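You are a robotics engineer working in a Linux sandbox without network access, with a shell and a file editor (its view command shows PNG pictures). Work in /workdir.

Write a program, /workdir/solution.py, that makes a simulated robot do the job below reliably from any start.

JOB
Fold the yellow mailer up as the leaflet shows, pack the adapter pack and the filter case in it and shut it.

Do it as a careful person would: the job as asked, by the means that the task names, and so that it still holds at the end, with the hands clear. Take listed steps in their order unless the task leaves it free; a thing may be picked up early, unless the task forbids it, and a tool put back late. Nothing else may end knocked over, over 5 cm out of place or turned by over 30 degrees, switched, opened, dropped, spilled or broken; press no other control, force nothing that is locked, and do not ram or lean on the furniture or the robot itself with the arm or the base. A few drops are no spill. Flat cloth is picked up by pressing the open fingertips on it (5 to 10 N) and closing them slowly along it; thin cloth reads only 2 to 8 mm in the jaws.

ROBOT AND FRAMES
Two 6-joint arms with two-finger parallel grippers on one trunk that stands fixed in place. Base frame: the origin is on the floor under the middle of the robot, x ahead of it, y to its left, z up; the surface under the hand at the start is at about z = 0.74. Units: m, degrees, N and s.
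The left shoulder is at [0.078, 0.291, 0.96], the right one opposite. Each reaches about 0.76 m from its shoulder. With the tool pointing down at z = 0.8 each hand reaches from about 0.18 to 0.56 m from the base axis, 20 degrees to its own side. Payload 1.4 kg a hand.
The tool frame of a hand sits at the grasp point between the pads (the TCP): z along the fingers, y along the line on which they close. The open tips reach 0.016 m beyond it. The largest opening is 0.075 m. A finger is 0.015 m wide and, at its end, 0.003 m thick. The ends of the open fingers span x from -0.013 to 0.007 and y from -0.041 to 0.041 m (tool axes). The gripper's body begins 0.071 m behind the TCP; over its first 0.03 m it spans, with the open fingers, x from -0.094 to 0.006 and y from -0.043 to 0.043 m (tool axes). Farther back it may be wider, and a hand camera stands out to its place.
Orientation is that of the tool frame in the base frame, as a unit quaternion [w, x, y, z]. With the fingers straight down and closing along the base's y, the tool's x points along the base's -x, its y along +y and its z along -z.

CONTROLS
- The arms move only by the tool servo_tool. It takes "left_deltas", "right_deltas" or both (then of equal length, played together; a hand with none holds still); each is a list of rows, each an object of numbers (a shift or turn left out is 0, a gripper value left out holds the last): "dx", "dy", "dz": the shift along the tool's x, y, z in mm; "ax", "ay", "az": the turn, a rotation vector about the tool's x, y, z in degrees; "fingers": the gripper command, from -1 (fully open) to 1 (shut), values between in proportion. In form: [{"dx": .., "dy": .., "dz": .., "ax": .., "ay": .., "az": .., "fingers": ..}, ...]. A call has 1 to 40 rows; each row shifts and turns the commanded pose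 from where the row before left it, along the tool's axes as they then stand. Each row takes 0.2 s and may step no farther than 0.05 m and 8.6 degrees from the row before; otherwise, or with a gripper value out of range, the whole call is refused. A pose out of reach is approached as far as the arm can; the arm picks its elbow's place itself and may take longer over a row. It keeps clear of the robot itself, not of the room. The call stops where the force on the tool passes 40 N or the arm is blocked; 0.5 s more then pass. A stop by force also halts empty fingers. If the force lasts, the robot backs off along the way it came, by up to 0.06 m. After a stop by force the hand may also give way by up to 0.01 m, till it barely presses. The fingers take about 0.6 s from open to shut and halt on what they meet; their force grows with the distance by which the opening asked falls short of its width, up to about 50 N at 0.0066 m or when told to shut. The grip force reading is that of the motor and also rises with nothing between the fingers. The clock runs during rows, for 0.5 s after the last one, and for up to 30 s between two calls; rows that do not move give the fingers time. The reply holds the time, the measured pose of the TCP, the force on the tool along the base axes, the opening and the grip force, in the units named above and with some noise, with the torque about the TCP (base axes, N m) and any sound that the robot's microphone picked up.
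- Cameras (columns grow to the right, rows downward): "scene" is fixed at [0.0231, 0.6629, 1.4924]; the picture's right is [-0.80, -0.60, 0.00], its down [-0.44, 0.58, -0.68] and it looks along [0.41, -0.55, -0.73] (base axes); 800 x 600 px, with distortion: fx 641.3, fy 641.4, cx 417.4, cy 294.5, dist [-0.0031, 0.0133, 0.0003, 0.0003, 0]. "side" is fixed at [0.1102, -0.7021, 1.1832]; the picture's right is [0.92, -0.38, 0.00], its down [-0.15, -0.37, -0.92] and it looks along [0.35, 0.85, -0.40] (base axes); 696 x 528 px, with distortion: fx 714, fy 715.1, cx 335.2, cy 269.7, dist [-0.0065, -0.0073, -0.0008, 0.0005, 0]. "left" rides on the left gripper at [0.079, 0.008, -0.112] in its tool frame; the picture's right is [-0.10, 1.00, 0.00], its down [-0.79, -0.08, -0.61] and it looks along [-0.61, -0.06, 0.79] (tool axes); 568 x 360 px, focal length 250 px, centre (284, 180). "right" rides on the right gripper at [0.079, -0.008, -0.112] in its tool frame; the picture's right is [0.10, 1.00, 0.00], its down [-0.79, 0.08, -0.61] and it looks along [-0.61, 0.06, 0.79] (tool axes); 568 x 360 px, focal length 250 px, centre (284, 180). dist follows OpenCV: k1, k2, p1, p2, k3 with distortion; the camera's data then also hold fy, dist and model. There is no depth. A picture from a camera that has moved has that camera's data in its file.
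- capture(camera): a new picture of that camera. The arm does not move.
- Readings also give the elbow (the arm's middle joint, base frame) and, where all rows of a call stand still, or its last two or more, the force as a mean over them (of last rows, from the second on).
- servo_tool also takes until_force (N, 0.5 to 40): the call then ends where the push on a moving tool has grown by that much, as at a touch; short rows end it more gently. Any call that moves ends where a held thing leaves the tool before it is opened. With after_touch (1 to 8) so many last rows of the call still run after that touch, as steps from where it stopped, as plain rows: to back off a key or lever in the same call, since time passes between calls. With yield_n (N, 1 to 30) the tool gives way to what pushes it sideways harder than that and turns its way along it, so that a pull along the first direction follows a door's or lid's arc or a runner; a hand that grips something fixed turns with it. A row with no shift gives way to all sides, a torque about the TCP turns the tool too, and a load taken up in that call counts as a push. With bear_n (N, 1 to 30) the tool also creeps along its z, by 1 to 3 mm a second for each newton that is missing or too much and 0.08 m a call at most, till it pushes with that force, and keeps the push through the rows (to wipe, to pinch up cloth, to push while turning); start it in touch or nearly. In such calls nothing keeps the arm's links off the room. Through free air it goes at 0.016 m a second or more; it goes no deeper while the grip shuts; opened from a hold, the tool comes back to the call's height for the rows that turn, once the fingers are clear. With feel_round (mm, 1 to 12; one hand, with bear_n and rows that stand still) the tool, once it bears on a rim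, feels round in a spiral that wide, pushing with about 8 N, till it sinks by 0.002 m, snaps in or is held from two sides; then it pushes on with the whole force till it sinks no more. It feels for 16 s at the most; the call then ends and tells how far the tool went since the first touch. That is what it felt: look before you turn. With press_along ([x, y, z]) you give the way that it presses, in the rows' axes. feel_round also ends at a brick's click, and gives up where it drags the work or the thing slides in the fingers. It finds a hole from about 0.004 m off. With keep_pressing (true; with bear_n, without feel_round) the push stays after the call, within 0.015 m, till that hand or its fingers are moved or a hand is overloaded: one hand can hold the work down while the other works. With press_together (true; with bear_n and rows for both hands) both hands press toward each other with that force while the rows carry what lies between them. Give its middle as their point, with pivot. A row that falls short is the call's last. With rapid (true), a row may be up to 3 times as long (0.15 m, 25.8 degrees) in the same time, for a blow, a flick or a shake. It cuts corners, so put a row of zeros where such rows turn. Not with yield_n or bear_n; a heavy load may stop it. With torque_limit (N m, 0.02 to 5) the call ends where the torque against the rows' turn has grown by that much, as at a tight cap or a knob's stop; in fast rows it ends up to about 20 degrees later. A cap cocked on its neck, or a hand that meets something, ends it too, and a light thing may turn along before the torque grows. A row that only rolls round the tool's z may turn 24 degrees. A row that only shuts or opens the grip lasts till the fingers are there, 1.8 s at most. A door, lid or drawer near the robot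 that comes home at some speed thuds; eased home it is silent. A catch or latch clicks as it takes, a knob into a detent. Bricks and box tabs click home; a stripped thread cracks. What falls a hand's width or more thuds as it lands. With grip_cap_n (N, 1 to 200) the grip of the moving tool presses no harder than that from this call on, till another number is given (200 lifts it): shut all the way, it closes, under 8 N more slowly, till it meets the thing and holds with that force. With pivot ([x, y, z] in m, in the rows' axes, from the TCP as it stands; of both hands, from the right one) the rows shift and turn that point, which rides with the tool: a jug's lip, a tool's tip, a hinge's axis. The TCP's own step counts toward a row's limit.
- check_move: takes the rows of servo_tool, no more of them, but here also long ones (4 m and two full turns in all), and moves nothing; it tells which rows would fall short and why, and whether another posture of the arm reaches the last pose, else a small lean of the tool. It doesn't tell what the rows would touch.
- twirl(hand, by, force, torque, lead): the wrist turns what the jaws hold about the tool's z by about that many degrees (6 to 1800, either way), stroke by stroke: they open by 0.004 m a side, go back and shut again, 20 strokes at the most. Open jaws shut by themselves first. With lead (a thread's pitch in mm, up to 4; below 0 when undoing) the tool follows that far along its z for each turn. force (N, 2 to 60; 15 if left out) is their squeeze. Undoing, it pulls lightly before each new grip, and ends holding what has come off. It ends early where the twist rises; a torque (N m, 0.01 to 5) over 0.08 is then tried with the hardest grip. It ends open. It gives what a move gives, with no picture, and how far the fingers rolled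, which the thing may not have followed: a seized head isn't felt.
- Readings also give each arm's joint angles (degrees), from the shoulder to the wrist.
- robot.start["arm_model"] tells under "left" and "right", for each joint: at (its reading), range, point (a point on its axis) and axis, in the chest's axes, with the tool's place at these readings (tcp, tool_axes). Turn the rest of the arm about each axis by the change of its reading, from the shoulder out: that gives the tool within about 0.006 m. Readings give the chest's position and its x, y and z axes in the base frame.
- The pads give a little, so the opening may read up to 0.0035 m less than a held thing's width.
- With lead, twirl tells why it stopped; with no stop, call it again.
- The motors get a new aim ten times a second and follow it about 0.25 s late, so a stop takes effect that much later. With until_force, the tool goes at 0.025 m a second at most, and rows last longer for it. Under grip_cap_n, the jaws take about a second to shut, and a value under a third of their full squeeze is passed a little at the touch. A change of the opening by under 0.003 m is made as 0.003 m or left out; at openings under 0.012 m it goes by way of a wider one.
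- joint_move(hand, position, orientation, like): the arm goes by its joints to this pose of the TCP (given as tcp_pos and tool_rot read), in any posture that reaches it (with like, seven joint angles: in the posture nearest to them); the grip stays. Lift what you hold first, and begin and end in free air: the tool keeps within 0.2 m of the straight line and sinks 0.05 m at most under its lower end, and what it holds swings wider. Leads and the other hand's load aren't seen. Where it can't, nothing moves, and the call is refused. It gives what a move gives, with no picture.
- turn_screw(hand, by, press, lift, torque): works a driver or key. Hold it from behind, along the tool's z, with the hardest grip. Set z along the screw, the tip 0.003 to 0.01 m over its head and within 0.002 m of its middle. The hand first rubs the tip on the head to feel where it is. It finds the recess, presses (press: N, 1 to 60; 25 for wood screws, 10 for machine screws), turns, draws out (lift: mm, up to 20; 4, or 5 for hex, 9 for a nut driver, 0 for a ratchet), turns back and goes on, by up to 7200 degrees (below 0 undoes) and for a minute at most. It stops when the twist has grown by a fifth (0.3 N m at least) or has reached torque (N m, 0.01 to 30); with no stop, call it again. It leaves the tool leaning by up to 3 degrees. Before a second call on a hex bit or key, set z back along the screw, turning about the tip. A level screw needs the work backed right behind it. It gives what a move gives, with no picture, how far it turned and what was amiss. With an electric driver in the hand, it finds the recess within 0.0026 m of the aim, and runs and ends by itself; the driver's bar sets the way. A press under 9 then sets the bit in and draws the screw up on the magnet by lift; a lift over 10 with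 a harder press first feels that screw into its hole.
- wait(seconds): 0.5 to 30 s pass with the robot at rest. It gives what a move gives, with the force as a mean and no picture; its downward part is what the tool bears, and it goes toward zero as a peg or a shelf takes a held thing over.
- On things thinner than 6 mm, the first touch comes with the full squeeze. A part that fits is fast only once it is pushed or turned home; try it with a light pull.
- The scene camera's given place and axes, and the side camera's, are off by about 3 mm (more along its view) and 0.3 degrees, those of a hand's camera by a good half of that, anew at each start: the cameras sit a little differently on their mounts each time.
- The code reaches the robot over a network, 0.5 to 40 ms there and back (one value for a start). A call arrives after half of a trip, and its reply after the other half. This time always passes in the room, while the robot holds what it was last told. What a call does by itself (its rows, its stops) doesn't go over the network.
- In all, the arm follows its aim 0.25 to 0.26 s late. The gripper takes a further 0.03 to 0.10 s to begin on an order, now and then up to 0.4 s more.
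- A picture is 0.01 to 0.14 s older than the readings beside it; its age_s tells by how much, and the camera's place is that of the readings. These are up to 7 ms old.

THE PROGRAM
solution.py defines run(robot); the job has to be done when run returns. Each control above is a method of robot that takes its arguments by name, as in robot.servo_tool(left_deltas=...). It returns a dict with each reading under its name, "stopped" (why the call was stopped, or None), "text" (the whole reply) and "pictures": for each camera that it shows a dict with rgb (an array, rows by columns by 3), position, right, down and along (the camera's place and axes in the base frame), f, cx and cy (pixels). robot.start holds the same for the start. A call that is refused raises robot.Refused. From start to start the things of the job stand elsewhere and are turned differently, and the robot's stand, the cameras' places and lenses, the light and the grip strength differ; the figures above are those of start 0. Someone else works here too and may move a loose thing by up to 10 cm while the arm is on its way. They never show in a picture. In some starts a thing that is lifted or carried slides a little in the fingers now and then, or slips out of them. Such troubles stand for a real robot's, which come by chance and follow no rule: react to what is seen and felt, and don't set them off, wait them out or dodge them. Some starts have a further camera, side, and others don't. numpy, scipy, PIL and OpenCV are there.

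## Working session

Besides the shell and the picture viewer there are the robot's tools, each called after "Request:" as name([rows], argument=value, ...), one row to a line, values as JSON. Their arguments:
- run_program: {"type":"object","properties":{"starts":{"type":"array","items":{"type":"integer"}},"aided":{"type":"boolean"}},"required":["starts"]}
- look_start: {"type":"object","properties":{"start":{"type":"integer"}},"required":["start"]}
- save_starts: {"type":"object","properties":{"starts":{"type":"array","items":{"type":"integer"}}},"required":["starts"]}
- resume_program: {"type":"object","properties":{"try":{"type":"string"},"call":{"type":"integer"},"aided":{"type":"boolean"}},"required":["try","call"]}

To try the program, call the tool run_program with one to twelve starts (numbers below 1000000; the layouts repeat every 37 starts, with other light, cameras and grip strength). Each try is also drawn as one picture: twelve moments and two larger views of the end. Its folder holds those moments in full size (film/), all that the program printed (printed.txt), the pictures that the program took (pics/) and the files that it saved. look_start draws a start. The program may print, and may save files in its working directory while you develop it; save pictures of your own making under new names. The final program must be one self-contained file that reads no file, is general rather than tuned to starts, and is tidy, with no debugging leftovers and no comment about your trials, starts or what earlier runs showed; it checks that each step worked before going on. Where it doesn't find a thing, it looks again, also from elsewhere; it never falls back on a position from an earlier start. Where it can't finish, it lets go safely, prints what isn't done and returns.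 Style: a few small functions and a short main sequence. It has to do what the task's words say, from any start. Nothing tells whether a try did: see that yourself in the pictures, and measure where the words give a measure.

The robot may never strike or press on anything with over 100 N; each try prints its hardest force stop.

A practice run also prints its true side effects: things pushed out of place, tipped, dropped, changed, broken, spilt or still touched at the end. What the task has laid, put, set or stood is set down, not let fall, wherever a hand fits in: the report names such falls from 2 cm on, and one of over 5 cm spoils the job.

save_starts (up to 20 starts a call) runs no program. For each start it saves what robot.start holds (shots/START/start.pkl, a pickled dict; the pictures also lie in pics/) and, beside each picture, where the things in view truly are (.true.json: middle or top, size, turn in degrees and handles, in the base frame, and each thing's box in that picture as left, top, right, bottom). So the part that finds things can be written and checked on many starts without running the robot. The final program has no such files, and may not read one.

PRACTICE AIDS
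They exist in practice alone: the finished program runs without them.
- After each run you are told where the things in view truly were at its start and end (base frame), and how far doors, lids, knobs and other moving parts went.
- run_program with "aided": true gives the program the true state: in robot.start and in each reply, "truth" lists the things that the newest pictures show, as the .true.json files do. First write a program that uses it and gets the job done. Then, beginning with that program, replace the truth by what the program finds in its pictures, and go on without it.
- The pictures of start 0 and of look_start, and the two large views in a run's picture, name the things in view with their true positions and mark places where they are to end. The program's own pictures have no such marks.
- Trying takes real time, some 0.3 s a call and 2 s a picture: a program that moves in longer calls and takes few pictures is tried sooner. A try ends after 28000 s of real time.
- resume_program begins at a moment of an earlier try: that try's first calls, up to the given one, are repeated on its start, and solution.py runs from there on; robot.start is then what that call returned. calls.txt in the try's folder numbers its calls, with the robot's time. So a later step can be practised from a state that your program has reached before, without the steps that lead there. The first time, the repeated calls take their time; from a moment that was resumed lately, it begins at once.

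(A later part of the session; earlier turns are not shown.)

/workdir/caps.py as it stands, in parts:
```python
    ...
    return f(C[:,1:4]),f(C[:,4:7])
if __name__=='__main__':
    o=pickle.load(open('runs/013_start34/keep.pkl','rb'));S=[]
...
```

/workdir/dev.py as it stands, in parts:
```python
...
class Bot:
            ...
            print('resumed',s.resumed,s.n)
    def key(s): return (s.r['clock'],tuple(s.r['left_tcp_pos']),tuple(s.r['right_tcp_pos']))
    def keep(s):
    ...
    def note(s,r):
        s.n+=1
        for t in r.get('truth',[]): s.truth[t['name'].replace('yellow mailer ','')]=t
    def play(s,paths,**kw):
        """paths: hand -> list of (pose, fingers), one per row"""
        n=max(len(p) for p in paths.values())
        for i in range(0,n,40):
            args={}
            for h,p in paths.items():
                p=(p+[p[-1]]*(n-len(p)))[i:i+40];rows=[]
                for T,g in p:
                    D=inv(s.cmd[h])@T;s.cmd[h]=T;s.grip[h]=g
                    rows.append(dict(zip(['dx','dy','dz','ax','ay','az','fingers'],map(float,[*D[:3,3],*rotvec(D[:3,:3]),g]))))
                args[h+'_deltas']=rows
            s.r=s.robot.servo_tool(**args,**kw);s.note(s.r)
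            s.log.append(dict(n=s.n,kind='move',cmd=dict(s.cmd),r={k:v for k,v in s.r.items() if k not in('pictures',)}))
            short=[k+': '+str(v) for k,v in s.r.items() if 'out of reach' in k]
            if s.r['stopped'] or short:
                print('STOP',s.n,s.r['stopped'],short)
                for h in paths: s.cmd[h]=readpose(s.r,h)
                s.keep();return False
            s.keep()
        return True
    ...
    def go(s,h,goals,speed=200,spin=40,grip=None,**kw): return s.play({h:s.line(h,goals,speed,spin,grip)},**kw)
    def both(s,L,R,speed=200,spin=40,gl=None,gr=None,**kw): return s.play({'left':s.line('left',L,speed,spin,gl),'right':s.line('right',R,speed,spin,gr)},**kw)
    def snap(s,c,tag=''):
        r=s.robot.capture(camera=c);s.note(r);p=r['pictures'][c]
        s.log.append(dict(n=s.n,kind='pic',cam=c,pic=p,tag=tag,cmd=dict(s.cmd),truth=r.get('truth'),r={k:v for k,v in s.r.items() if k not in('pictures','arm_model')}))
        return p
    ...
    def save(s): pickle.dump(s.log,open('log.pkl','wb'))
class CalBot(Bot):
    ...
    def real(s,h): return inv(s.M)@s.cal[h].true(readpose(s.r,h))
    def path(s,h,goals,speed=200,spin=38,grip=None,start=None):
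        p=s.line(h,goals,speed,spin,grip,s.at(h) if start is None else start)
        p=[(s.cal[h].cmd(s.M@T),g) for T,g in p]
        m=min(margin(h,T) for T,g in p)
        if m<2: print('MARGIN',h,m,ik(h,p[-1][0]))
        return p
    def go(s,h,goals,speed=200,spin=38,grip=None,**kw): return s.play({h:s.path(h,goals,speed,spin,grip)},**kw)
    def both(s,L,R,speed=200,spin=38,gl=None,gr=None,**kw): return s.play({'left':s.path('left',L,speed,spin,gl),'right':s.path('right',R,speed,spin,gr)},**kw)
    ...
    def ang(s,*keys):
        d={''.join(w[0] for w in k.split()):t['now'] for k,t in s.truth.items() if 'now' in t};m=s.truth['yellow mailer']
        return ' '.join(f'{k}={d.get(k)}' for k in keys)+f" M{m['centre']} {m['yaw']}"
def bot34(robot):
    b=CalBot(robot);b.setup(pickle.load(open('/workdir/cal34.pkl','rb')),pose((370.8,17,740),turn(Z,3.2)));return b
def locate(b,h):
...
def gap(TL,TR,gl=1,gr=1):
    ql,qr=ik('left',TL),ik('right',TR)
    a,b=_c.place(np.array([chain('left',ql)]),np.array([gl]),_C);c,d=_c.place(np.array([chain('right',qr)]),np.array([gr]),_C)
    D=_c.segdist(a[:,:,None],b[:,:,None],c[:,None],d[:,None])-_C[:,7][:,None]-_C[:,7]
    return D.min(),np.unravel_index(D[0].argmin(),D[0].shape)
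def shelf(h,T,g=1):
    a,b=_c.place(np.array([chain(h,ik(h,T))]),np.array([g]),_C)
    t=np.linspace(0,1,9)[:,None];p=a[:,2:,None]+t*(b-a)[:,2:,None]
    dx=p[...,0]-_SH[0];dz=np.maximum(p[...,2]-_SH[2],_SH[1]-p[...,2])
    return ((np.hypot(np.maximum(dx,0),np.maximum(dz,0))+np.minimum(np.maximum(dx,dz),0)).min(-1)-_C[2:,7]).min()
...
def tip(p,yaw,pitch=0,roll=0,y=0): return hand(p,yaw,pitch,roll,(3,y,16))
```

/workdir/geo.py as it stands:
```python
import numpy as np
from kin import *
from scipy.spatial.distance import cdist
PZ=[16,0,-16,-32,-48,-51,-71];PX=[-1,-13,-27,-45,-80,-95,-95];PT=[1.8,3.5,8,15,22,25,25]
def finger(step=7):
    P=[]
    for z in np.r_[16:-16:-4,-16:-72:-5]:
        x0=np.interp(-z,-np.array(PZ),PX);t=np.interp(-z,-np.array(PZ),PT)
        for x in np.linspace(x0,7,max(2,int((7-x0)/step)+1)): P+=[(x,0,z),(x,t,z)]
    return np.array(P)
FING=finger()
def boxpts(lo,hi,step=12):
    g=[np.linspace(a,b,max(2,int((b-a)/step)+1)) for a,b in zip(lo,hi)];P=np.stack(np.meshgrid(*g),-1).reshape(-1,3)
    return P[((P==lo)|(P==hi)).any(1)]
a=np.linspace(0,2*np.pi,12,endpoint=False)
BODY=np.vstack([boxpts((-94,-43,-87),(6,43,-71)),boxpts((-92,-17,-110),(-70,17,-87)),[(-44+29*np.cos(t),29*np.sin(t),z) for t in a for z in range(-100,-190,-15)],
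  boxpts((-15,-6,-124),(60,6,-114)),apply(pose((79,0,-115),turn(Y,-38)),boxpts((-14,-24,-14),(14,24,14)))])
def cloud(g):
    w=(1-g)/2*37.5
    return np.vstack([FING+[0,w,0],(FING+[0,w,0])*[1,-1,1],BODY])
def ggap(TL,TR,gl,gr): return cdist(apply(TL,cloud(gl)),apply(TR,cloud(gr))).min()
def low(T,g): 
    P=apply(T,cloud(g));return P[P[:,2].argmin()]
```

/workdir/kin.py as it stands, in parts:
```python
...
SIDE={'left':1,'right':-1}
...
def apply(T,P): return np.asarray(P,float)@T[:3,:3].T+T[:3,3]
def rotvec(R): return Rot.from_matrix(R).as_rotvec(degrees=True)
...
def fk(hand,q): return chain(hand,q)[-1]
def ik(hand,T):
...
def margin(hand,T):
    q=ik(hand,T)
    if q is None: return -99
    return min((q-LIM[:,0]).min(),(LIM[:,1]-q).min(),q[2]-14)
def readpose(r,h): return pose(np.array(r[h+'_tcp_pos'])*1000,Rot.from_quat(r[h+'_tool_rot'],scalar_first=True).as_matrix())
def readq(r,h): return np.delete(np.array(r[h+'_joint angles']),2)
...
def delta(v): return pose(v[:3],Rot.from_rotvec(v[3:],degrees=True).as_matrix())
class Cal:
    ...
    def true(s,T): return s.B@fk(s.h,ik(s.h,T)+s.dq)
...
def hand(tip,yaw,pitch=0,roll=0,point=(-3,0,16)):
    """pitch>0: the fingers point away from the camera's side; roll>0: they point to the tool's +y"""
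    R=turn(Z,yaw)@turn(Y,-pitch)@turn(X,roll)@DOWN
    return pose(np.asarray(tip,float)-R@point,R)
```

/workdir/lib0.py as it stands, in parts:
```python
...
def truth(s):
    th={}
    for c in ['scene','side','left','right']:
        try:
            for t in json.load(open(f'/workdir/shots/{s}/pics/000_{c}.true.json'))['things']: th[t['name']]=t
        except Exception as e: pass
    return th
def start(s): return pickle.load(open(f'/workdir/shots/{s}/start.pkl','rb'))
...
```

Request:
run_program(starts=[34], aided=true)

```text
start 34: the program ran to its end; ended at 15 s after 10 calls; force stops 0; side effects: mailer is still touched; picture: runs/021_start34/film.png
truly, at the start (base frame, m): yellow mailer middle [0.371, 0.017, 0.741], turned -87.0 degrees; adapter pack middle [0.537, -0.299, 0.753], turned -126.0 degrees; yellow mailer inside top [0.375, 0.017, 0.743], turned -87.0 degrees; filter case middle [0.463, -0.247, 0.752], turned -126.0 degrees; yellow mailer front wall middle [0.284, 0.012, 0.741], turned to 0.0 degrees (shut 90.0, open 0.0); yellow mailer left front ear middle [0.279, 0.122, 0.741], turned to -0.0 degrees (shut 90.0, open 0.0); yellow mailer left outer wall middle [0.364, 0.136, 0.741], turned to -0.0 degrees (shut 90.0, open 0.0); yellow mailer right front ear middle [0.291, -0.097, 0.741], turned to -0.0 degrees (shut 90.0, open 0.0); yellow mailer left wall top middle [0.362, 0.17, 0.741], turned to 0.0 degrees (shut 90.0, open 0.0); yellow mailer left inner wall middle [0.36, 0.203, 0.741], turned to 0.0 degrees (shut 90.0, open 0.0); yellow mailer right outer wall middle [0.377, -0.102, 0.741], turned to -0.0 degrees (shut 90.0, open 0.0); yellow mailer back wall middle [0.458, 0.022, 0.741], turned to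 -0.0 degrees (shut 90.0, open 0.0); yellow mailer left back ear middle [0.45, 0.132, 0.741], turned to 0.0 degrees (shut 90.0, open 0.0); yellow mailer right wall top middle [0.379, -0.135, 0.741], turned to 0.0 degrees (shut 90.0, open 0.0); yellow mailer right back ear middle [0.462, -0.088, 0.741], turned to 0.0 degrees (shut 90.0, open 0.0); yellow mailer right inner wall middle [0.381, -0.169, 0.741], turned to 0.0 degrees (shut 90.0, open 0.0)
truly, at the end (base frame, m): yellow mailer middle [0.374, 0.017, 0.741], turned -88.0 degrees; adapter pack middle [0.537, -0.299, 0.753], turned -126.0 degrees; yellow mailer inside top [0.378, 0.017, 0.743], turned -88.0 degrees; filter case middle [0.463, -0.247, 0.752], turned -126.0 degrees; yellow mailer left front ear middle [0.285, 0.124, 0.742], turned to 0.0 degrees (shut 90.0, open 0.0); yellow mailer front wall middle [0.287, 0.014, 0.742], turned to 0.0 degrees (shut 90.0, open 0.0); yellow mailer right outer wall middle [0.378, -0.102, 0.742], turned to 0.0 degrees (shut 90.0, open 0.0); yellow mailer right front ear middle [0.292, -0.096, 0.742], turned to 0.0 degrees (shut 90.0, open 0.0); yellow mailer left outer wall middle [0.37, 0.136, 0.742], turned to 0.0 degrees (shut 90.0, open 0.0); yellow mailer back wall middle [0.461, 0.02, 0.741], turned to -0.0 degrees (shut 90.0, open 0.0); yellow mailer right wall top middle [0.379, -0.136, 0.742], turned to -0.0 degrees (shut 90.0, open 0.0); yellow mailer left wall top middle [0.369, 0.17, 0.742], turned to -0.0 degrees (shut 90.0, open 0.0); yellow mailer right back ear middle [0.463, -0.09, 0.742], turned to 0.0 degrees (shut 90.0, open 0.0); yellow mailer left inner wall middle [0.368, 0.203, 0.742], turned to -0.0 degrees (shut 90.0, open 0.0); yellow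 mailer right inner wall middle [0.38, -0.169, 0.742], turned to -0.0 degrees (shut 90.0, open 0.0); yellow mailer left back ear middle [0.456, 0.129, 0.742], turned to 0.0 degrees (shut 90.0, open 0.0)
truly, parts that move: yellow mailer front wall turns from 90 (shut) to 0 (open) degrees: 0 at the start, 0 to 0 on the way, 0 at the end; yellow mailer left front ear turns from 90 (shut) to 0 (open) degrees: -0 at the start, -0 to -0 on the way, 0 at the end; yellow mailer left outer wall turns from 90 (shut) to 0 (open) degrees: -0 at the start, -0 to -0 on the way, 0 at the end; yellow mailer right front ear turns from 90 (shut) to 0 (open) degrees: -0 at the start, -0 to -0 on the way, 0 at the end; yellow mailer left wall top turns from 90 (shut) to 0 (open) degrees: 0 at the start, 0 to 0 on the way, -0 at the end; yellow mailer left inner wall turns from 90 (shut) to 0 (open) degrees: 0 at the start, 0 to 0 on the way, -0 at the end; yellow mailer right outer wall turns from 90 (shut) to 0 (open) degrees: -0 at the start, -0 to -0 on the way, 0 at the end; yellow mailer back wall turns from 90 (shut) to 0 (open) degrees: -0 at the start, -0 to -0 on the way, -0 at the end
4  r tip [-23.2 -26.    3.3] off [1.8 4.  4.3] F [-2.8, -0.6, 5.6] w 0.0
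4 down l tip [-122.7   64.6   -0.5] off [ 0.3 -0.4  2.5] F [-1.2, -0.5, 8.3] w 0.0265
5 push l tip [-120.8   65.    -1.1] off [-17.8  -0.    0.9] F [-8.2, -3.4, 14.1] w 0.027
6 up l tip [-109.5   66.5    3.7] off [-6.5  1.5 -1.3] F [-0.7, -0.1, -2.5] w 0.0265
fw=0.0 M[0.374, 0.017, 0.741] -88.0
7 15 l tip [-104.8   63.4   10.4] off [-2.9 -1.6 -1.8] F [-1.7, 0.1, -2.1] w 0.0265
fw=0.0 M[0.374, 0.017, 0.741] -88.0
8 30 l tip [-99.1  64.5  21.9] off [-1.9 -0.5 -1.6] F [-0.1, -0.3, -1.0] w 0.0265
fw=0.0 M[0.374, 0.017, 0.741] -88.0
9 45 l tip [-89.3  65.3  33.1] off [ 0.5  0.3 -0.2] F [1.1, -0.9, -0.4] w 0.0265
fw=0.0 M[0.374, 0.017, 0.741] -88.0
10 60 l tip [-80.1  65.7  40.2] off [-0.1  0.7 -0.5] F [1.7, -1.3, -1.1] w 0.0265
fw=0.0 M[0.374, 0.017, 0.741] -88.0
```

```bash
cd /workdir; cat > solution.py <<'E'
import sys;sys.path.insert(0,'/workdir')
from dev import *
def run(robot):
    b=bot34(robot);b.snap('scene')
    b.go('right',hand((350,-250,900),30))
    I=lambda x,z,roll,w:tip((x,40,z),-90,0,roll,w/2)
    def show(t):
        w=b.r['left_gripper_width']*1000;T=b.real('left')
        print(b.n,t,'in',apply(T,(3,w/2,16)),'out',apply(T,(3,-w/2,16)),'w',round(w,1),'F',b.r['left_wrist_force'],b.r['left_gripper_force'],b.ang('fw'));return w
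    b.go('left',[I(-47,120,-1.5,75),I(-47,15,-1.5,75)],grip=-1);show('above')
    b.go('left',I(-47,-3,-1.5,75),speed=40);show('press')
    b.go('left',[I(-47,-3,-1.5,70)]*5,grip=0,grip_cap_n=5);w=show('shut')
    for a in (6,15,30,45):
        b.go('left',I(-47,-3,-a,w),spin=20);w=show(a)
    b.snap('side')
    b.go('left',[I(-47,-3,-45,w)]*3,grip=-1);show('open')
    b.go('left',I(-20,50,-45,75));show('away')
    b.r=robot.wait(seconds=3);b.note(b.r);print('3s',b.ang('fw'))
    b.save()
E
```

```text
(no output)
```

Request:
run_program(starts=[34], aided=true)

```text
start 34: the program crashed; ended at 0 s after 1 calls; force stops 0; side effects: none; picture: runs/022_start34/film.png
truly, at the start (base frame, m): yellow mailer middle [0.371, 0.017, 0.741], turned -87.0 degrees; adapter pack middle [0.537, -0.299, 0.753], turned -126.0 degrees; yellow mailer inside top [0.375, 0.017, 0.743], turned -87.0 degrees; filter case middle [0.463, -0.247, 0.752], turned -126.0 degrees; yellow mailer front wall middle [0.284, 0.012, 0.741], turned to 0.0 degrees (shut 90.0, open 0.0); yellow mailer left front ear middle [0.279, 0.122, 0.741], turned to -0.0 degrees (shut 90.0, open 0.0); yellow mailer left outer wall middle [0.364, 0.136, 0.741], turned to -0.0 degrees (shut 90.0, open 0.0); yellow mailer right front ear middle [0.291, -0.097, 0.741], turned to -0.0 degrees (shut 90.0, open 0.0); yellow mailer left wall top middle [0.362, 0.17, 0.741], turned to 0.0 degrees (shut 90.0, open 0.0); yellow mailer left inner wall middle [0.36, 0.203, 0.741], turned to 0.0 degrees (shut 90.0, open 0.0); yellow mailer right outer wall middle [0.377, -0.102, 0.741], turned to -0.0 degrees (shut 90.0, open 0.0); yellow mailer back wall middle [0.458, 0.022, 0.741],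 turned to -0.0 degrees (shut 90.0, open 0.0); yellow mailer left back ear middle [0.45, 0.132, 0.741], turned to 0.0 degrees (shut 90.0, open 0.0); yellow mailer right wall top middle [0.379, -0.135, 0.741], turned to 0.0 degrees (shut 90.0, open 0.0); yellow mailer right back ear middle [0.462, -0.088, 0.741], turned to 0.0 degrees (shut 90.0, open 0.0); yellow mailer right inner wall middle [0.381, -0.169, 0.741], turned to 0.0 degrees (shut 90.0, open 0.0)
truly, at the end (base frame, m): yellow mailer middle [0.371, 0.017, 0.741], turned -87.0 degrees; adapter pack middle [0.537, -0.299, 0.753], turned -126.0 degrees; yellow mailer inside top [0.375, 0.017, 0.743], turned -87.0 degrees; filter case middle [0.463, -0.247, 0.752], turned -126.0 degrees; yellow mailer front wall middle [0.284, 0.012, 0.741], turned to 0.0 degrees (shut 90.0, open 0.0); yellow mailer left front ear middle [0.279, 0.122, 0.741], turned to -0.0 degrees (shut 90.0, open 0.0); yellow mailer left outer wall middle [0.364, 0.136, 0.741], turned to -0.0 degrees (shut 90.0, open 0.0); yellow mailer right front ear middle [0.291, -0.097, 0.741], turned to -0.0 degrees (shut 90.0, open 0.0); yellow mailer left wall top middle [0.362, 0.17, 0.741], turned to 0.0 degrees (shut 90.0, open 0.0); yellow mailer left inner wall middle [0.36, 0.203, 0.741], turned to 0.0 degrees (shut 90.0, open 0.0); yellow mailer right outer wall middle [0.377, -0.102, 0.741], turned to -0.0 degrees (shut 90.0, open 0.0); yellow mailer back wall middle [0.458, 0.022, 0.741], turned to -0.0 degrees (shut 90.0, open 0.0); yellow mailer left back ear middle [0.45, 0.132, 0.741], turned to 0.0 degrees (shut 90.0, open 0.0); yellow mailer right wall top middle [0.379, -0.135, 0.741], turned to 0.0 degrees (shut 90.0, open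 0.0); yellow mailer right back ear middle [0.462, -0.088, 0.741], turned to 0.0 degrees (shut 90.0, open 0.0); yellow mailer right inner wall middle [0.381, -0.169, 0.741], turned to 0.0 degrees (shut 90.0, open 0.0)
truly, parts that move: yellow mailer front wall turns from 90 (shut) to 0 (open) degrees: 0 at the start, 0 to 0 on the way, 0 at the end; yellow mailer left front ear turns from 90 (shut) to 0 (open) degrees: -0 at the start, -0 to -0 on the way, -0 at the end; yellow mailer left outer wall turns from 90 (shut) to 0 (open) degrees: -0 at the start, -0 to -0 on the way, -0 at the end; yellow mailer right front ear turns from 90 (shut) to 0 (open) degrees: -0 at the start, -0 to -0 on the way, -0 at the end; yellow mailer left wall top turns from 90 (shut) to 0 (open) degrees: 0 at the start, 0 to 0 on the way, 0 at the end; yellow mailer left inner wall turns from 90 (shut) to 0 (open) degrees: 0 at the start, 0 to 0 on the way, 0 at the end; yellow mailer right outer wall turns from 90 (shut) to 0 (open) degrees: -0 at the start, -0 to -0 on the way, -0 at the end; yellow mailer back wall turns from 90 (shut) to 0 (open) degrees: -0 at the start, -0 to -0 on the way, -0 at the end
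Traceback (most recent call last):
  File "solution.py", line 5, in run
    b.go('right',hand((350,-250,900),30))
    ~~~~^^^^^^^^^^^^^^^^^^^^^^^^^^^^^^^^^
  File "/workdir/dev.py", line 84, in go
    def go(s,h,goals,speed=200,spin=38,grip=None,**kw): return s.play({h:s.path(h,goals,speed,spin,grip)},**kw)
                                                                         ~~~~~~^^^^^^^^^^^^^^^^^^^^^^^^^
  File "/workdir/dev.py", line 80, in path
    p=[(s.cal[h].cmd(s.M@T),g) for T,g in p]
        ~~~~~~~~~~~~^^^^^^^
  File "/workdir/kin.py", line 50, in cmd
    if q is None: raise ValueError(f'{s.h} out of reach {T[:3,3]}')
                  ^^^^^^^^^^^^^^^^^^^^^^^^^^^^^^^^^^^^^^^^^^^^^^^^^
ValueError: right out of reach [ 351.3 -515.7 1075.6]
```

```bash
cd /workdir; cat > dry.py <<'E'
import sys,importlib,copy
import dev,geo,lib0
from dev import *
class Dry:
    Refused=ValueError
    def __init__(s,n):
        s.start=lib0.start(n);s.start['truth']=list(lib0.truth(n).values());s.T={h:readpose(s.start,h) for h in SIDE};s.g={h:-1 for h in SIDE};s.n=0;s.t=0
        V=pickle.load(open('/workdir/cal34.pkl','rb'));s.cal={h:Cal(h,V[h]) for h in SIDE}
    def reply(s):
        s.n+=1;r={k:v for k,v in s.start.items() if k!='pictures'};r['stopped']=None;r['clock']=0
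        for h in SIDE:
            r[h+'_tcp_pos']=list(s.T[h][:3,3]/1000);r[h+'_tool_rot']=list(Rot.from_matrix(s.T[h][:3,:3]).as_quat(scalar_first=True));r[h+'_gripper_width']=(1-s.g[h])*.0375
        return r
    def servo_tool(s,**kw):
        rows={h:kw[h+'_deltas'] for h in SIDE if h+'_deltas' in kw};w=[]
        for i in range(len(next(iter(rows.values())))):
            for h in rows:
                d=rows[h][i];v=np.array([d[k] for k in('dx','dy','dz','ax','ay','az')]);assert np.linalg.norm(v[:3])<50 and np.linalg.norm(v[3:])<8.6,v
                s.T[h]=s.T[h]@delta(v);s.g[h]=d['fingers']
            L,R=s.T['left'],s.T['right'];s.t+=.2
            w.append((geo.ggap(s.cal['left'].true(L),s.cal['right'].true(R),s.g['left'],s.g['right']),gap(L,R,s.g['left'],s.g['right'])[0],min(shelf(h,s.T[h],s.g[h]) for h in SIDE),min(margin(h,s.T[h]) for h in SIDE)))
        w=np.min(w,0);s.t+=.5
        if (w<[8,8,8,3]).any(): print('!!',s.n+1,'grip,arm,shelf,lim',w,file=sys.stderr)
        return s.reply()
    def wait(s,seconds): s.t+=seconds;return s.reply()
    def capture(s,camera):
        r=s.reply();r['pictures']=s.start['pictures'];return r
if __name__=='__main__':
    import io,contextlib
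    dev.Bot.keep=lambda s:None;dev.Bot.save=lambda s:None;dev.DRY=True
    import solution
    d=Dry(int(sys.argv[1]) if len(sys.argv)>1 else 34)
    with contextlib.redirect_stdout(io.StringIO()): solution.run(d)
    print('dry ok',d.n,'calls',round(d.t),'s')
E
echo "DRY=False" >> dev.py
sed -i "s/hand((350,-250,900),30)/hand((0,-250,160),30)/" solution.py; python dry.py
```

```text
!! 9 grip,arm,shelf,lim [129.3  84.3 139.6 -21.2]
!! 11 grip,arm,shelf,lim [138.7  98.9 129.  -21.2]
Traceback (most recent call last):
  File "/workdir/dry.py", line 33, in <module>
    with contextlib.redirect_stdout(io.StringIO()): solution.run(d)
                                                    ~~~~~~~~~~~~^^^
  File "/workdir/solution.py", line 17, in run
    b.go('left',I(-20,50,-45,75));show('away')
    ~~~~^^^^^^^^^^^^^^^^^^^^^^^^^
  File "/workdir/dev.py", line 84, in go
    def go(s,h,goals,speed=200,spin=38,grip=None,**kw): return s.play({h:s.path(h,goals,speed,spin,grip)},**kw)
                                                                         ~~~~~~^^^^^^^^^^^^^^^^^^^^^^^^^
  File "/workdir/dev.py", line 80, in path
    p=[(s.cal[h].cmd(s.M@T),g) for T,g in p]
        ~~~~~~~~~~~~^^^^^^^
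  File "/workdir/kin.py", line 50, in cmd
    if q is None: raise ValueError(f'{s.h} out of reach {T[:3,3]}')
                  ^^^^^^^^^^^^^^^^^^^^^^^^^^^^^^^^^^^^^^^^^^^^^^^^^
ValueError: left out of reach [326.7  51.6 794.7]
```

Request:
run_program(starts=[34], aided=true)

```text
start 34: the program crashed; ended at 15 s after 11 calls; force stops 0; side effects: mailer is still touched; picture: runs/023_start34/film.png
truly, at the start (base frame, m): yellow mailer middle [0.371, 0.017, 0.741], turned -87.0 degrees; adapter pack middle [0.537, -0.299, 0.753], turned -126.0 degrees; yellow mailer inside top [0.375, 0.017, 0.743], turned -87.0 degrees; filter case middle [0.463, -0.247, 0.752], turned -126.0 degrees; yellow mailer front wall middle [0.284, 0.012, 0.741], turned to 0.0 degrees (shut 90.0, open 0.0); yellow mailer left front ear middle [0.279, 0.122, 0.741], turned to -0.0 degrees (shut 90.0, open 0.0); yellow mailer left outer wall middle [0.364, 0.136, 0.741], turned to -0.0 degrees (shut 90.0, open 0.0); yellow mailer right front ear middle [0.291, -0.097, 0.741], turned to -0.0 degrees (shut 90.0, open 0.0); yellow mailer left wall top middle [0.362, 0.17, 0.741], turned to 0.0 degrees (shut 90.0, open 0.0); yellow mailer left inner wall middle [0.36, 0.203, 0.741], turned to 0.0 degrees (shut 90.0, open 0.0); yellow mailer right outer wall middle [0.377, -0.102, 0.741], turned to -0.0 degrees (shut 90.0, open 0.0); yellow mailer back wall middle [0.458, 0.022, 0.741], turned to -0.0 degrees (shut 90.0, open 0.0); yellow mailer left back ear middle [0.45, 0.132, 0.741], turned to 0.0 degrees (shut 90.0, open 0.0); yellow mailer right wall top middle [0.379, -0.135, 0.741], turned to 0.0 degrees (shut 90.0, open 0.0); yellow mailer right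 back ear middle [0.462, -0.088, 0.741], turned to 0.0 degrees (shut 90.0, open 0.0); yellow mailer right inner wall middle [0.381, -0.169, 0.741], turned to 0.0 degrees (shut 90.0, open 0.0)
truly, at the end (base frame, m): yellow mailer middle [0.368, 0.017, 0.741], turned -87.0 degrees; adapter pack middle [0.537, -0.299, 0.753], turned -126.0 degrees; yellow mailer inside top [0.372, 0.018, 0.743], turned -87.0 degrees; filter case middle [0.463, -0.247, 0.752], turned -126.0 degrees; yellow mailer front wall middle [0.281, 0.013, 0.742], turned to 0.2 degrees (shut 90.0, open 0.0); yellow mailer left front ear middle [0.276, 0.122, 0.742], turned to 0.0 degrees (shut 90.0, open 0.0); yellow mailer left outer wall middle [0.361, 0.136, 0.742], turned to 0.1 degrees (shut 90.0, open 0.0); yellow mailer left wall top middle [0.359, 0.17, 0.742], turned to 0.0 degrees (shut 90.0, open 0.0); yellow mailer right front ear middle [0.288, -0.097, 0.742], turned to 0.0 degrees (shut 90.0, open 0.0); yellow mailer back wall middle [0.455, 0.022, 0.742], turned to -0.0 degrees (shut 90.0, open 0.0); yellow mailer left inner wall middle [0.357, 0.203, 0.742], turned to -0.0 degrees (shut 90.0, open 0.0); yellow mailer right outer wall middle [0.374, -0.102, 0.742], turned to 0.0 degrees (shut 90.0, open 0.0); yellow mailer left back ear middle [0.447, 0.132, 0.742], turned to 0.0 degrees (shut 90.0, open 0.0); yellow mailer right inner wall middle [0.378, -0.169, 0.742], turned to -0.0 degrees (shut 90.0, open 0.0); yellow mailer right wall top middle [0.376, -0.135, 0.742], turned to -0.0 degrees (shut 90.0, open 0.0); yellow mailer right back ear middle [0.459, -0.088, 0.742], turned to -0.0 degrees (shut 90.0, open 0.0)
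truly, parts that move: yellow mailer front wall turns from 90 (shut) to 0 (open) degrees: 0 at the start, 0 to 0.2 on the way, 0.2 at the end; yellow mailer left front ear turns from 90 (shut) to 0 (open) degrees: -0 at the start, -0 to -0 on the way, 0 at the end; yellow mailer left outer wall turns from 90 (shut) to 0 (open) degrees: -0 at the start, -0 to 0.1 on the way, 0.1 at the end; yellow mailer right front ear turns from 90 (shut) to 0 (open) degrees: -0 at the start, -0 to -0 on the way, 0 at the end; yellow mailer left wall top turns from 90 (shut) to 0 (open) degrees: 0 at the start, 0 to 0 on the way, 0 at the end; yellow mailer left inner wall turns from 90 (shut) to 0 (open) degrees: 0 at the start, 0 to 0 on the way, -0 at the end; yellow mailer right outer wall turns from 90 (shut) to 0 (open) degrees: -0 at the start, -0 to -0 on the way, 0 at the end; yellow mailer back wall turns from 90 (shut) to 0 (open) degrees: -0 at the start, -0 to -0 on the way, -0 at the end
3 above in [-45.9  41.1  14.5] out [-120.7   40.8   15.9] w 74.9 F [0.2, -0.2, 1.5] 0.0 fw=0.0 M[0.371, 0.017, 0.741] -87.0
4 press in [-45.9  40.5   1.2] out [-120.8   40.2    2.8] w 74.9 F [-2.4, 1.3, 9.9] 0.1 fw=0.0 M[0.371, 0.017, 0.741] -87.0
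5 shut in [-51.   40.1   1.4] out [-105.1   40.     1.8] w 54.1 F [-1.5, 2.6, 9.1] 0.3 fw=0.0 M[0.369, 0.017, 0.741] -87.0
6 6 in [-53.   40.3   1.6] out [-89.3  40.3   4.8] w 36.4 F [0.4, -2.0, 8.7] 0.0 fw=0.1 M[0.368, 0.017, 0.741] -87.0
7 15 in [-52.6  40.8   1.8] out [-87.3  40.4  11.7] w 36.1 F [-3.8, 0.9, 9.8] 0.1 fw=0.1 M[0.368, 0.017, 0.741] -87.0
8 30 in [-52.8  41.2   4. ] out [-83.7  40.4  22.8] w 36.1 F [-3.9, 1.6, 6.2] 0.0 fw=0.1 M[0.368, 0.017, 0.741] -87.0
MARGIN left -21.6399912135266 [ 36.2  87.8  23.7 109.6  63.  -61.3]
STOP 9 None ['left hand out of reach, approached as far as the arm can: row 3 (row 3: joint 4 at its end (1 is at the shoulder); short by 0.002 m and 3.0 degrees)']
9 45 in [-53.1  40.8   4.4] out [-81.8  40.2  26.3] w 36.1 F [-1.9, 0.9, 7.2] 0.2 fw=0.1 M[0.368, 0.017, 0.741] -87.0
MARGIN left -21.639991213526613 [ 36.2  87.8  23.7 109.6  63.  -61.3]
STOP 11 None ['left hand out of reach, approached as far as the arm can: row 1 (row 1: joint 4 at its end (1 is at the shoulder); short by 0.006 m and 4.0 degrees)']
11 open in [-50.8  41.8   2.9] out [-106.6   38.6   51.6] w 74.1 F [3.5, -5.4, 13.8] 0.1 fw=0.2 M[0.368, 0.017, 0.741] -87.0
Traceback (most recent call last):
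  File "solution.py", line 17, in run
    b.go('left',I(-20,50,-45,75));show('away')
    ~~~~^^^^^^^^^^^^^^^^^^^^^^^^^
  File "/workdir/dev.py", line 84, in go
    def go(s,h,goals,speed=200,spin=38,grip=None,**kw): return s.play({h:s.path(h,goals,speed,spin,grip)},**kw)
                                                                         ~~~~~~^^^^^^^^^^^^^^^^^^^^^^^^^
  File "/workdir/dev.py", line 80, in path
    p=[(s.cal[h].cmd(s.M@T),g) for T,g in p]
        ~~~~~~~~~~~~^^^^^^^
  File "/workdir/kin.py", line 50, in cmd
    if q is None: raise ValueError(f'{s.h} out of reach {T[:3,3]}')
                  ^^^^^^^^^^^^^^^^^^^^^^^^^^^^^^^^^^^^^^^^^^^^^^^^^
ValueError: left out of reach [333.6  52.  827.8]
```

```bash
cd /workdir; cat > solution.py <<'E'
import sys;sys.path.insert(0,'/workdir')
from dev import *
def run(robot):
    b=bot34(robot);b.snap('scene')
    b.go('right',hand((0,-250,160),30))
    I=lambda x,z,roll,w:tip((x,40,z),-90,0,roll,w/2)
    def show(t):
        w=b.r['left_gripper_width']*1000;T=b.real('left')
        print(b.n,t,'in',apply(T,(3,w/2,16)),'out',apply(T,(3,-w/2,16)),'w',round(w,1),'F',b.r['left_wrist_force'],b.r['left_gripper_force'],b.ang('fw'));return w
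    b.go('left',[I(-48,120,2.5,75),I(-48,15,2.5,75)],grip=-1);show('above')
    b.go('left',I(-48,-4,2.5,75),speed=40);show('press')
    b.go('left',[I(-48,-4,2.5,70)]*5,grip=0,grip_cap_n=5);w=show('shut')
    if DRY:w=70
    for a in (3,12,24):
        b.go('left',I(-48,-4,-a,w),spin=20);w=show(a)
    b.snap('side')
    b.save()
E
python dry.py
```

```text
dry ok 9 calls 12 s
```

Request:
run_program(starts=[34], aided=true)

```text
start 34: the program ran to its end; ended at 13 s after 9 calls; force stops 0; side effects: mailer is still touched; mailer front is still touched; picture: runs/024_start34/film.png
truly, at the start (base frame, m): yellow mailer middle [0.371, 0.017, 0.741], turned -87.0 degrees; adapter pack middle [0.537, -0.299, 0.753], turned -126.0 degrees; yellow mailer inside top [0.375, 0.017, 0.743], turned -87.0 degrees; filter case middle [0.463, -0.247, 0.752], turned -126.0 degrees; yellow mailer front wall middle [0.284, 0.012, 0.741], turned to 0.0 degrees (shut 90.0, open 0.0); yellow mailer left front ear middle [0.279, 0.122, 0.741], turned to -0.0 degrees (shut 90.0, open 0.0); yellow mailer left outer wall middle [0.364, 0.136, 0.741], turned to -0.0 degrees (shut 90.0, open 0.0); yellow mailer right front ear middle [0.291, -0.097, 0.741], turned to -0.0 degrees (shut 90.0, open 0.0); yellow mailer left wall top middle [0.362, 0.17, 0.741], turned to 0.0 degrees (shut 90.0, open 0.0); yellow mailer left inner wall middle [0.36, 0.203, 0.741], turned to 0.0 degrees (shut 90.0, open 0.0); yellow mailer right outer wall middle [0.377, -0.102, 0.741], turned to -0.0 degrees (shut 90.0, open 0.0); yellow mailer back wall middle [0.458, 0.022, 0.741], turned to -0.0 degrees (shut 90.0, open 0.0); yellow mailer left back ear middle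 [0.45, 0.132, 0.741], turned to 0.0 degrees (shut 90.0, open 0.0); yellow mailer right wall top middle [0.379, -0.135, 0.741], turned to 0.0 degrees (shut 90.0, open 0.0); yellow mailer right back ear middle [0.462, -0.088, 0.741], turned to 0.0 degrees (shut 90.0, open 0.0); yellow mailer right inner wall middle [0.381, -0.169, 0.741], turned to 0.0 degrees (shut 90.0, open 0.0)
truly, at the end (base frame, m): yellow mailer middle [0.369, 0.017, 0.742], turned -87.0 degrees; adapter pack middle [0.537, -0.299, 0.753], turned -126.0 degrees; yellow mailer inside top [0.373, 0.017, 0.743], turned -87.0 degrees; filter case middle [0.463, -0.247, 0.752], turned -126.0 degrees; yellow mailer front wall middle [0.283, 0.012, 0.744], turned to 4.1 degrees (shut 90.0, open 0.0); yellow mailer left front ear middle [0.278, 0.122, 0.744], turned to 0.0 degrees (shut 90.0, open 0.0); yellow mailer left outer wall middle [0.363, 0.136, 0.742], turned to 0.3 degrees (shut 90.0, open 0.0); yellow mailer left wall top middle [0.361, 0.17, 0.742], turned to -0.0 degrees (shut 90.0, open 0.0); yellow mailer right front ear middle [0.29, -0.097, 0.744], turned to 0.0 degrees (shut 90.0, open 0.0); yellow mailer back wall middle [0.456, 0.022, 0.742], turned to -0.0 degrees (shut 90.0, open 0.0); yellow mailer left inner wall middle [0.359, 0.203, 0.742], turned to -0.0 degrees (shut 90.0, open 0.0); yellow mailer right outer wall middle [0.376, -0.102, 0.742], turned to 0.0 degrees (shut 90.0, open 0.0); yellow mailer left back ear middle [0.449, 0.132, 0.742], turned to 0.0 degrees (shut 90.0, open 0.0); yellow mailer right inner wall middle [0.38, -0.169, 0.742], turned to -0.0 degrees (shut 90.0, open 0.0); yellow mailer right wall top middle [0.378, -0.135, 0.742], turned to -0.0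 degrees (shut 90.0, open 0.0); yellow mailer right back ear middle [0.461, -0.088, 0.742], turned to 0.0 degrees (shut 90.0, open 0.0)
truly, parts that move: yellow mailer front wall turns from 90 (shut) to 0 (open) degrees: 0 at the start, 0 to 15.5 on the way, 4.1 at the end; yellow mailer left front ear turns from 90 (shut) to 0 (open) degrees: -0 at the start, -0 to -0 on the way, 0 at the end; yellow mailer left outer wall turns from 90 (shut) to 0 (open) degrees: -0 at the start, -0 to 0.4 on the way, 0.3 at the end; yellow mailer right front ear turns from 90 (shut) to 0 (open) degrees: -0 at the start, -0 to -0 on the way, 0 at the end; yellow mailer left wall top turns from 90 (shut) to 0 (open) degrees: 0 at the start, 0 to 0 on the way, -0 at the end; yellow mailer left inner wall turns from 90 (shut) to 0 (open) degrees: 0 at the start, 0 to 0 on the way, -0 at the end; yellow mailer right outer wall turns from 90 (shut) to 0 (open) degrees: -0 at the start, -0 to 0.1 on the way, 0 at the end; yellow mailer back wall turns from 90 (shut) to 0 (open) degrees: -0 at the start, -0 to -0 on the way, -0 at the end
3 above in [-46.8  40.6  13.8] out [-121.6   40.3   10.6] w 74.9 F [0.6, 0.0, 2.3] 0.0 fw=0.0 M[0.371, 0.017, 0.741] -87.0
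4 press in [-47.3  40.5   1.4] out [-122.1   40.4   -1.7] w 74.9 F [-1.3, 0.3, 16.3] 0.0 fw=0.0 M[0.371, 0.017, 0.741] -87.0
5 shut in [-52.3  41.8   0.8] out [-117.6   41.5   -1.6] w 65.3 F [-4.1, 1.5, 14.3] 9.7 fw=0.3 M[0.37, 0.017, 0.741] -87.0
6 3 in [-55.7  42.    1. ] out [-116.2   41.4    4.9] w 60.6 F [-5.1, -1.3, 13.3] 6.0 fw=5.8 M[0.371, 0.017, 0.741] -87.0
7 12 in [-55.8  41.9   1.9] out [-114.5   41.2   15.6] w 60.3 F [-6.0, 0.4, 10.9] 5.1 fw=15.5 M[0.371, 0.017, 0.741] -87.0
8 24 in [-60.3  41.    4.1] out [-99.5  40.3  22.3] w 43.2 F [1.5, -1.4, 4.5] 0.0 fw=4.1 M[0.369, 0.017, 0.742] -87.0
```

```bash
cd /workdir; cat > solution.py <<'E'
import sys;sys.path.insert(0,'/workdir')
from dev import *
R=lambda z:tip((-35,-5,z),100,50)
G=.3
L=lambda x,z,pitch=0,lean=15:tip((x,65,z),-90,pitch,lean,-13)
arc=lambda a,r,p=0:L(-56.5-r*np.cos(np.radians(a)),r*np.sin(np.radians(a)),p)
P=(3,-13,16)
def run(robot):
    b=bot34(robot);b.snap('scene')
    b.go('right',[R(100),R(20)],grip=1)
    b.go('left',[L(-122,120),L(-122,10)],grip=G)
    b.both(L(-122,-2.5),R(-10),speed=40);b.show('right','',(3,0,16));b.show('left','down',P)
    z=apply(b.real('left'),P)[2]
    b.go('left',[L(-122,z),L(-107,z)],speed=40);b.show('left','push',P)
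    b.go('left',[L(-106,8)],speed=50);b.show('left','up',P);print(b.ang('fw'))
    for a,p in ((20,0),(35,5),(50,20),(65,30)):
        b.go('left',arc(a,49,p),speed=40);b.show('left',a,P);print(b.ang('fw'))
    if b.truth['front wall']['now']<15 and not DRY: b.save();return
    for x,z in[(-72,40),(-58,42),(-45,42),(-30,38),(-18,28),(-10,15)]:
        if not b.go('left',L(x,z,35),speed=80): break
        b.show('left','in',P);print(b.ang('fw'))
        b.go('left',[L(x-15,70,35),L(-125,65,35),L(-125,20,35)],speed=150);print('  back',b.ang('fw'))
    b.r=robot.wait(seconds=5);b.note(b.r);print('5s',b.ang('fw'))
    b.snap('side')
    b.save()
E
python dry.py
```

```text
dry ok 24 calls 40 s!! 2 grip,arm,shelf,lim [  8.   22.4 110.2  15.5]
!! 5 grip,arm,shelf,lim [ 5.3 21.2 41.2 42.6]
!! 6 grip,arm,shelf,lim [ 1.2 21.3 56.4 42.6]
!! 7 grip,arm,shelf,lim [ 1.6 17.4 58.6 42.6]
!! 8 grip,arm,shelf,lim [ 3.8 21.4 62.9 42.6]
```

```bash
cd /workdir; sed -i 's/R=lambda z:tip((-35,-5,z),100,50)/R=lambda z:tip((-30,-20,z),112,50)/; s/b.go(.right.,\[R(100),R(20)\],grip=1)/b.go("left",tip((-100,150,200),-50));b.go("right",[R(100),R(20)],grip=1)/' solution.py; python dry.py
```

```text
dry ok 25 calls 41 s
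```

Request:
run_program(starts=[34], aided=true)

```text
start 34: the program ran to its end; ended at 15 s after 11 calls; force stops 0; side effects: mailer is still touched; picture: runs/025_start34/film.png
truly, at the start (base frame, m): yellow mailer middle [0.371, 0.017, 0.741], turned -87.0 degrees; adapter pack middle [0.537, -0.299, 0.753], turned -126.0 degrees; yellow mailer inside top [0.375, 0.017, 0.743], turned -87.0 degrees; filter case middle [0.463, -0.247, 0.752], turned -126.0 degrees; yellow mailer front wall middle [0.284, 0.012, 0.741], turned to 0.0 degrees (shut 90.0, open 0.0); yellow mailer left front ear middle [0.279, 0.122, 0.741], turned to -0.0 degrees (shut 90.0, open 0.0); yellow mailer left outer wall middle [0.364, 0.136, 0.741], turned to -0.0 degrees (shut 90.0, open 0.0); yellow mailer right front ear middle [0.291, -0.097, 0.741], turned to -0.0 degrees (shut 90.0, open 0.0); yellow mailer left wall top middle [0.362, 0.17, 0.741], turned to 0.0 degrees (shut 90.0, open 0.0); yellow mailer left inner wall middle [0.36, 0.203, 0.741], turned to 0.0 degrees (shut 90.0, open 0.0); yellow mailer right outer wall middle [0.377, -0.102, 0.741], turned to -0.0 degrees (shut 90.0, open 0.0); yellow mailer back wall middle [0.458, 0.022, 0.741], turned to -0.0 degrees (shut 90.0, open 0.0); yellow mailer left back ear middle [0.45, 0.132, 0.741], turned to 0.0 degrees (shut 90.0, open 0.0); yellow mailer right wall top middle [0.379, -0.135, 0.741], turned to 0.0 degrees (shut 90.0, open 0.0); yellow mailer right back ear middle [0.462, -0.088, 0.741], turned to 0.0 degrees (shut 90.0, open 0.0); yellow mailer right inner wall middle [0.381, -0.169, 0.741], turned to 0.0 degrees (shut 90.0, open 0.0)
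truly, at the end (base frame, m): yellow mailer middle [0.372, 0.017, 0.741], turned -87.0 degrees; adapter pack middle [0.537, -0.299, 0.753], turned -126.0 degrees; yellow mailer inside top [0.376, 0.017, 0.743], turned -87.0 degrees; filter case middle [0.463, -0.247, 0.752], turned -126.0 degrees; yellow mailer front wall middle [0.285, 0.013, 0.742], turned to 1.1 degrees (shut 90.0, open 0.0); yellow mailer left front ear middle [0.281, 0.123, 0.742], turned to 0.0 degrees (shut 90.0, open 0.0); yellow mailer left outer wall middle [0.366, 0.136, 0.741], turned to 0.0 degrees (shut 90.0, open 0.0); yellow mailer right outer wall middle [0.377, -0.102, 0.742], turned to 0.1 degrees (shut 90.0, open 0.0); yellow mailer right front ear middle [0.291, -0.097, 0.742], turned to 0.0 degrees (shut 90.0, open 0.0); yellow mailer back wall middle [0.459, 0.021, 0.741], turned to -0.0 degrees (shut 90.0, open 0.0); yellow mailer left wall top middle [0.365, 0.17, 0.742], turned to -0.0 degrees (shut 90.0, open 0.0); yellow mailer right wall top middle [0.379, -0.136, 0.742], turned to -0.0 degrees (shut 90.0, open 0.0); yellow mailer right back ear middle [0.462, -0.089, 0.742], turned to 0.0 degrees (shut 90.0, open 0.0); yellow mailer left inner wall middle [0.363, 0.203, 0.742], turned to -0.0 degrees (shut 90.0, open 0.0); yellow mailer left back ear middle [0.452, 0.131, 0.742], turned to 0.0 degrees (shut 90.0, open 0.0); yellow mailer right inner wall middle [0.38, -0.169, 0.742], turned to -0.0 degrees (shut 90.0, open 0.0)
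truly, parts that move: yellow mailer front wall turns from 90 (shut) to 0 (open) degrees: 0 at the start, 0 to 1.1 on the way, 1.1 at the end; yellow mailer left front ear turns from 90 (shut) to 0 (open) degrees: -0 at the start, -0 to -0 on the way, 0 at the end; yellow mailer left outer wall turns from 90 (shut) to 0 (open) degrees: -0 at the start, -0 to -0 on the way, 0 at the end; yellow mailer right front ear turns from 90 (shut) to 0 (open) degrees: -0 at the start, -0 to -0 on the way, 0 at the end; yellow mailer left wall top turns from 90 (shut) to 0 (open) degrees: 0 at the start, 0 to 0 on the way, -0 at the end; yellow mailer left inner wall turns from 90 (shut) to 0 (open) degrees: 0 at the start, 0 to 0 on the way, -0 at the end; yellow mailer right outer wall turns from 90 (shut) to 0 (open) degrees: -0 at the start, -0 to 0.1 on the way, 0.1 at the end; yellow mailer back wall turns from 90 (shut) to 0 (open) degrees: -0 at the start, -0 to -0 on the way, -0 at the end
5  r tip [-30.   -7.9   1.4] off [ 0.  12.1 11.4] F [-1.5, 0.2, 11.5] w 0.0
5 down l tip [-121.7   64.3   -0.3] off [ 0.3 -0.7  2.2] F [-1.3, 2.6, 5.1] w 0.0257
6 push l tip [-116.2   65.    -0.6] off [-9.2  0.  -0.3] F [-5.7, 0.7, 5.2] w 0.026
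7 up l tip [-110.3   65.9    6.3] off [-4.3  0.9 -1.7] F [-1.5, -0.8, -1.1] w 0.0257
fw=1.1 M[0.372, 0.017, 0.741] -87.0
8 20 l tip [-103.4   63.9   15.5] off [-0.8 -1.1 -1.3] F [-0.8, -0.2, -4.4] w 0.0257
fw=1.1 M[0.372, 0.017, 0.741] -87.0
9 35 l tip [-95.9  65.8  27.6] off [ 0.7  0.8 -0.5] F [2.0, -3.5, -2.4] w 0.0257
fw=1.1 M[0.372, 0.017, 0.741] -87.0
10 50 l tip [-87.   65.7  37.7] off [1.  0.7 0.2] F [3.3, -3.3, -1.2] w 0.0257
fw=1.1 M[0.372, 0.017, 0.741] -87.0
11 65 l tip [-77.2  66.7  44.4] off [-0.   1.7 -0. ] F [3.1, -2.7, -2.7] w 0.0257
fw=1.1 M[0.372, 0.017, 0.741] -87.0
```

```bash
cd /workdir; cat > stiff.py <<'E'
import pickle,glob
from kin import *
np.set_printoptions(precision=2,suppress=True,linewidth=200)
def jac(h,q):
    T=fk(h,q);J=[]
    for i in range(6):
        d=np.zeros(6);d[i]=.01;U=fk(h,q+d);J.append(np.r_[(U[:3,3]-T[:3,3])/1000,np.radians(rotvec(U[:3,:3]@T[:3,:3].T))]/np.radians(.01))
    return np.array(J).T
if __name__=='__main__':
  D=[];Tq=[]
  for f in sorted(glob.glob('runs/0*/log.pkl')):
    for e in pickle.load(open(f,'rb')):
        if e['kind']!='move' or e['r']['stopped']:continue
        for h in SIDE:
            r=e['r'];q=ik(h,readpose(r,h));qc=ik(h,e['cmd'][h])
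            if q is None or qc is None or margin(h,e['cmd'][h])<2:continue
            D.append(np.radians(q-qc));Tq.append(jac(h,q).T@np.r_[r[h+'_wrist_force'],r[h+'_torque']])
  D=np.array(D);Tq=np.array(Tq);ok=np.abs(D).max(1)<.3;D=D[ok];Tq=Tq[ok];print(len(D))
  for i in range(6):
    big=np.abs(D[:,i])>np.percentile(np.abs(D[:,i]),70)
    k=np.polyfit(D[big,i],Tq[big,i],1);print(i,k,np.std(Tq[big,i]-np.polyval(k,D[big,i])),'deg pct',np.degrees(np.percentile(np.abs(D[:,i]),[25,50,75,90,99])))
E
python stiff.py
```

```text
612
0 [ 2.93 -0.15] 1.1506416754589226 deg pct [0.04 0.11 0.21 0.37 0.79]
1 [-23.16  -4.9 ] 2.9395788512358774 deg pct [0.1  0.32 0.61 0.88 7.8 ]
2 [ 6.97 -1.16] 1.7662729779601922 deg pct [0.12 0.23 0.5  0.9  3.9 ]
3 [-1.43  0.51] 0.47822418566210373 deg pct [ 0.14  0.6   1.23  2.55 10.7 ]
4 [ 7.54 -0.07] 0.3669781889807721 deg pct [0.1  0.31 0.53 0.94 4.58]
5 [7.02 0.02] 0.09580286450124952 deg pct [0.11 0.22 0.4  0.81 1.81]
```

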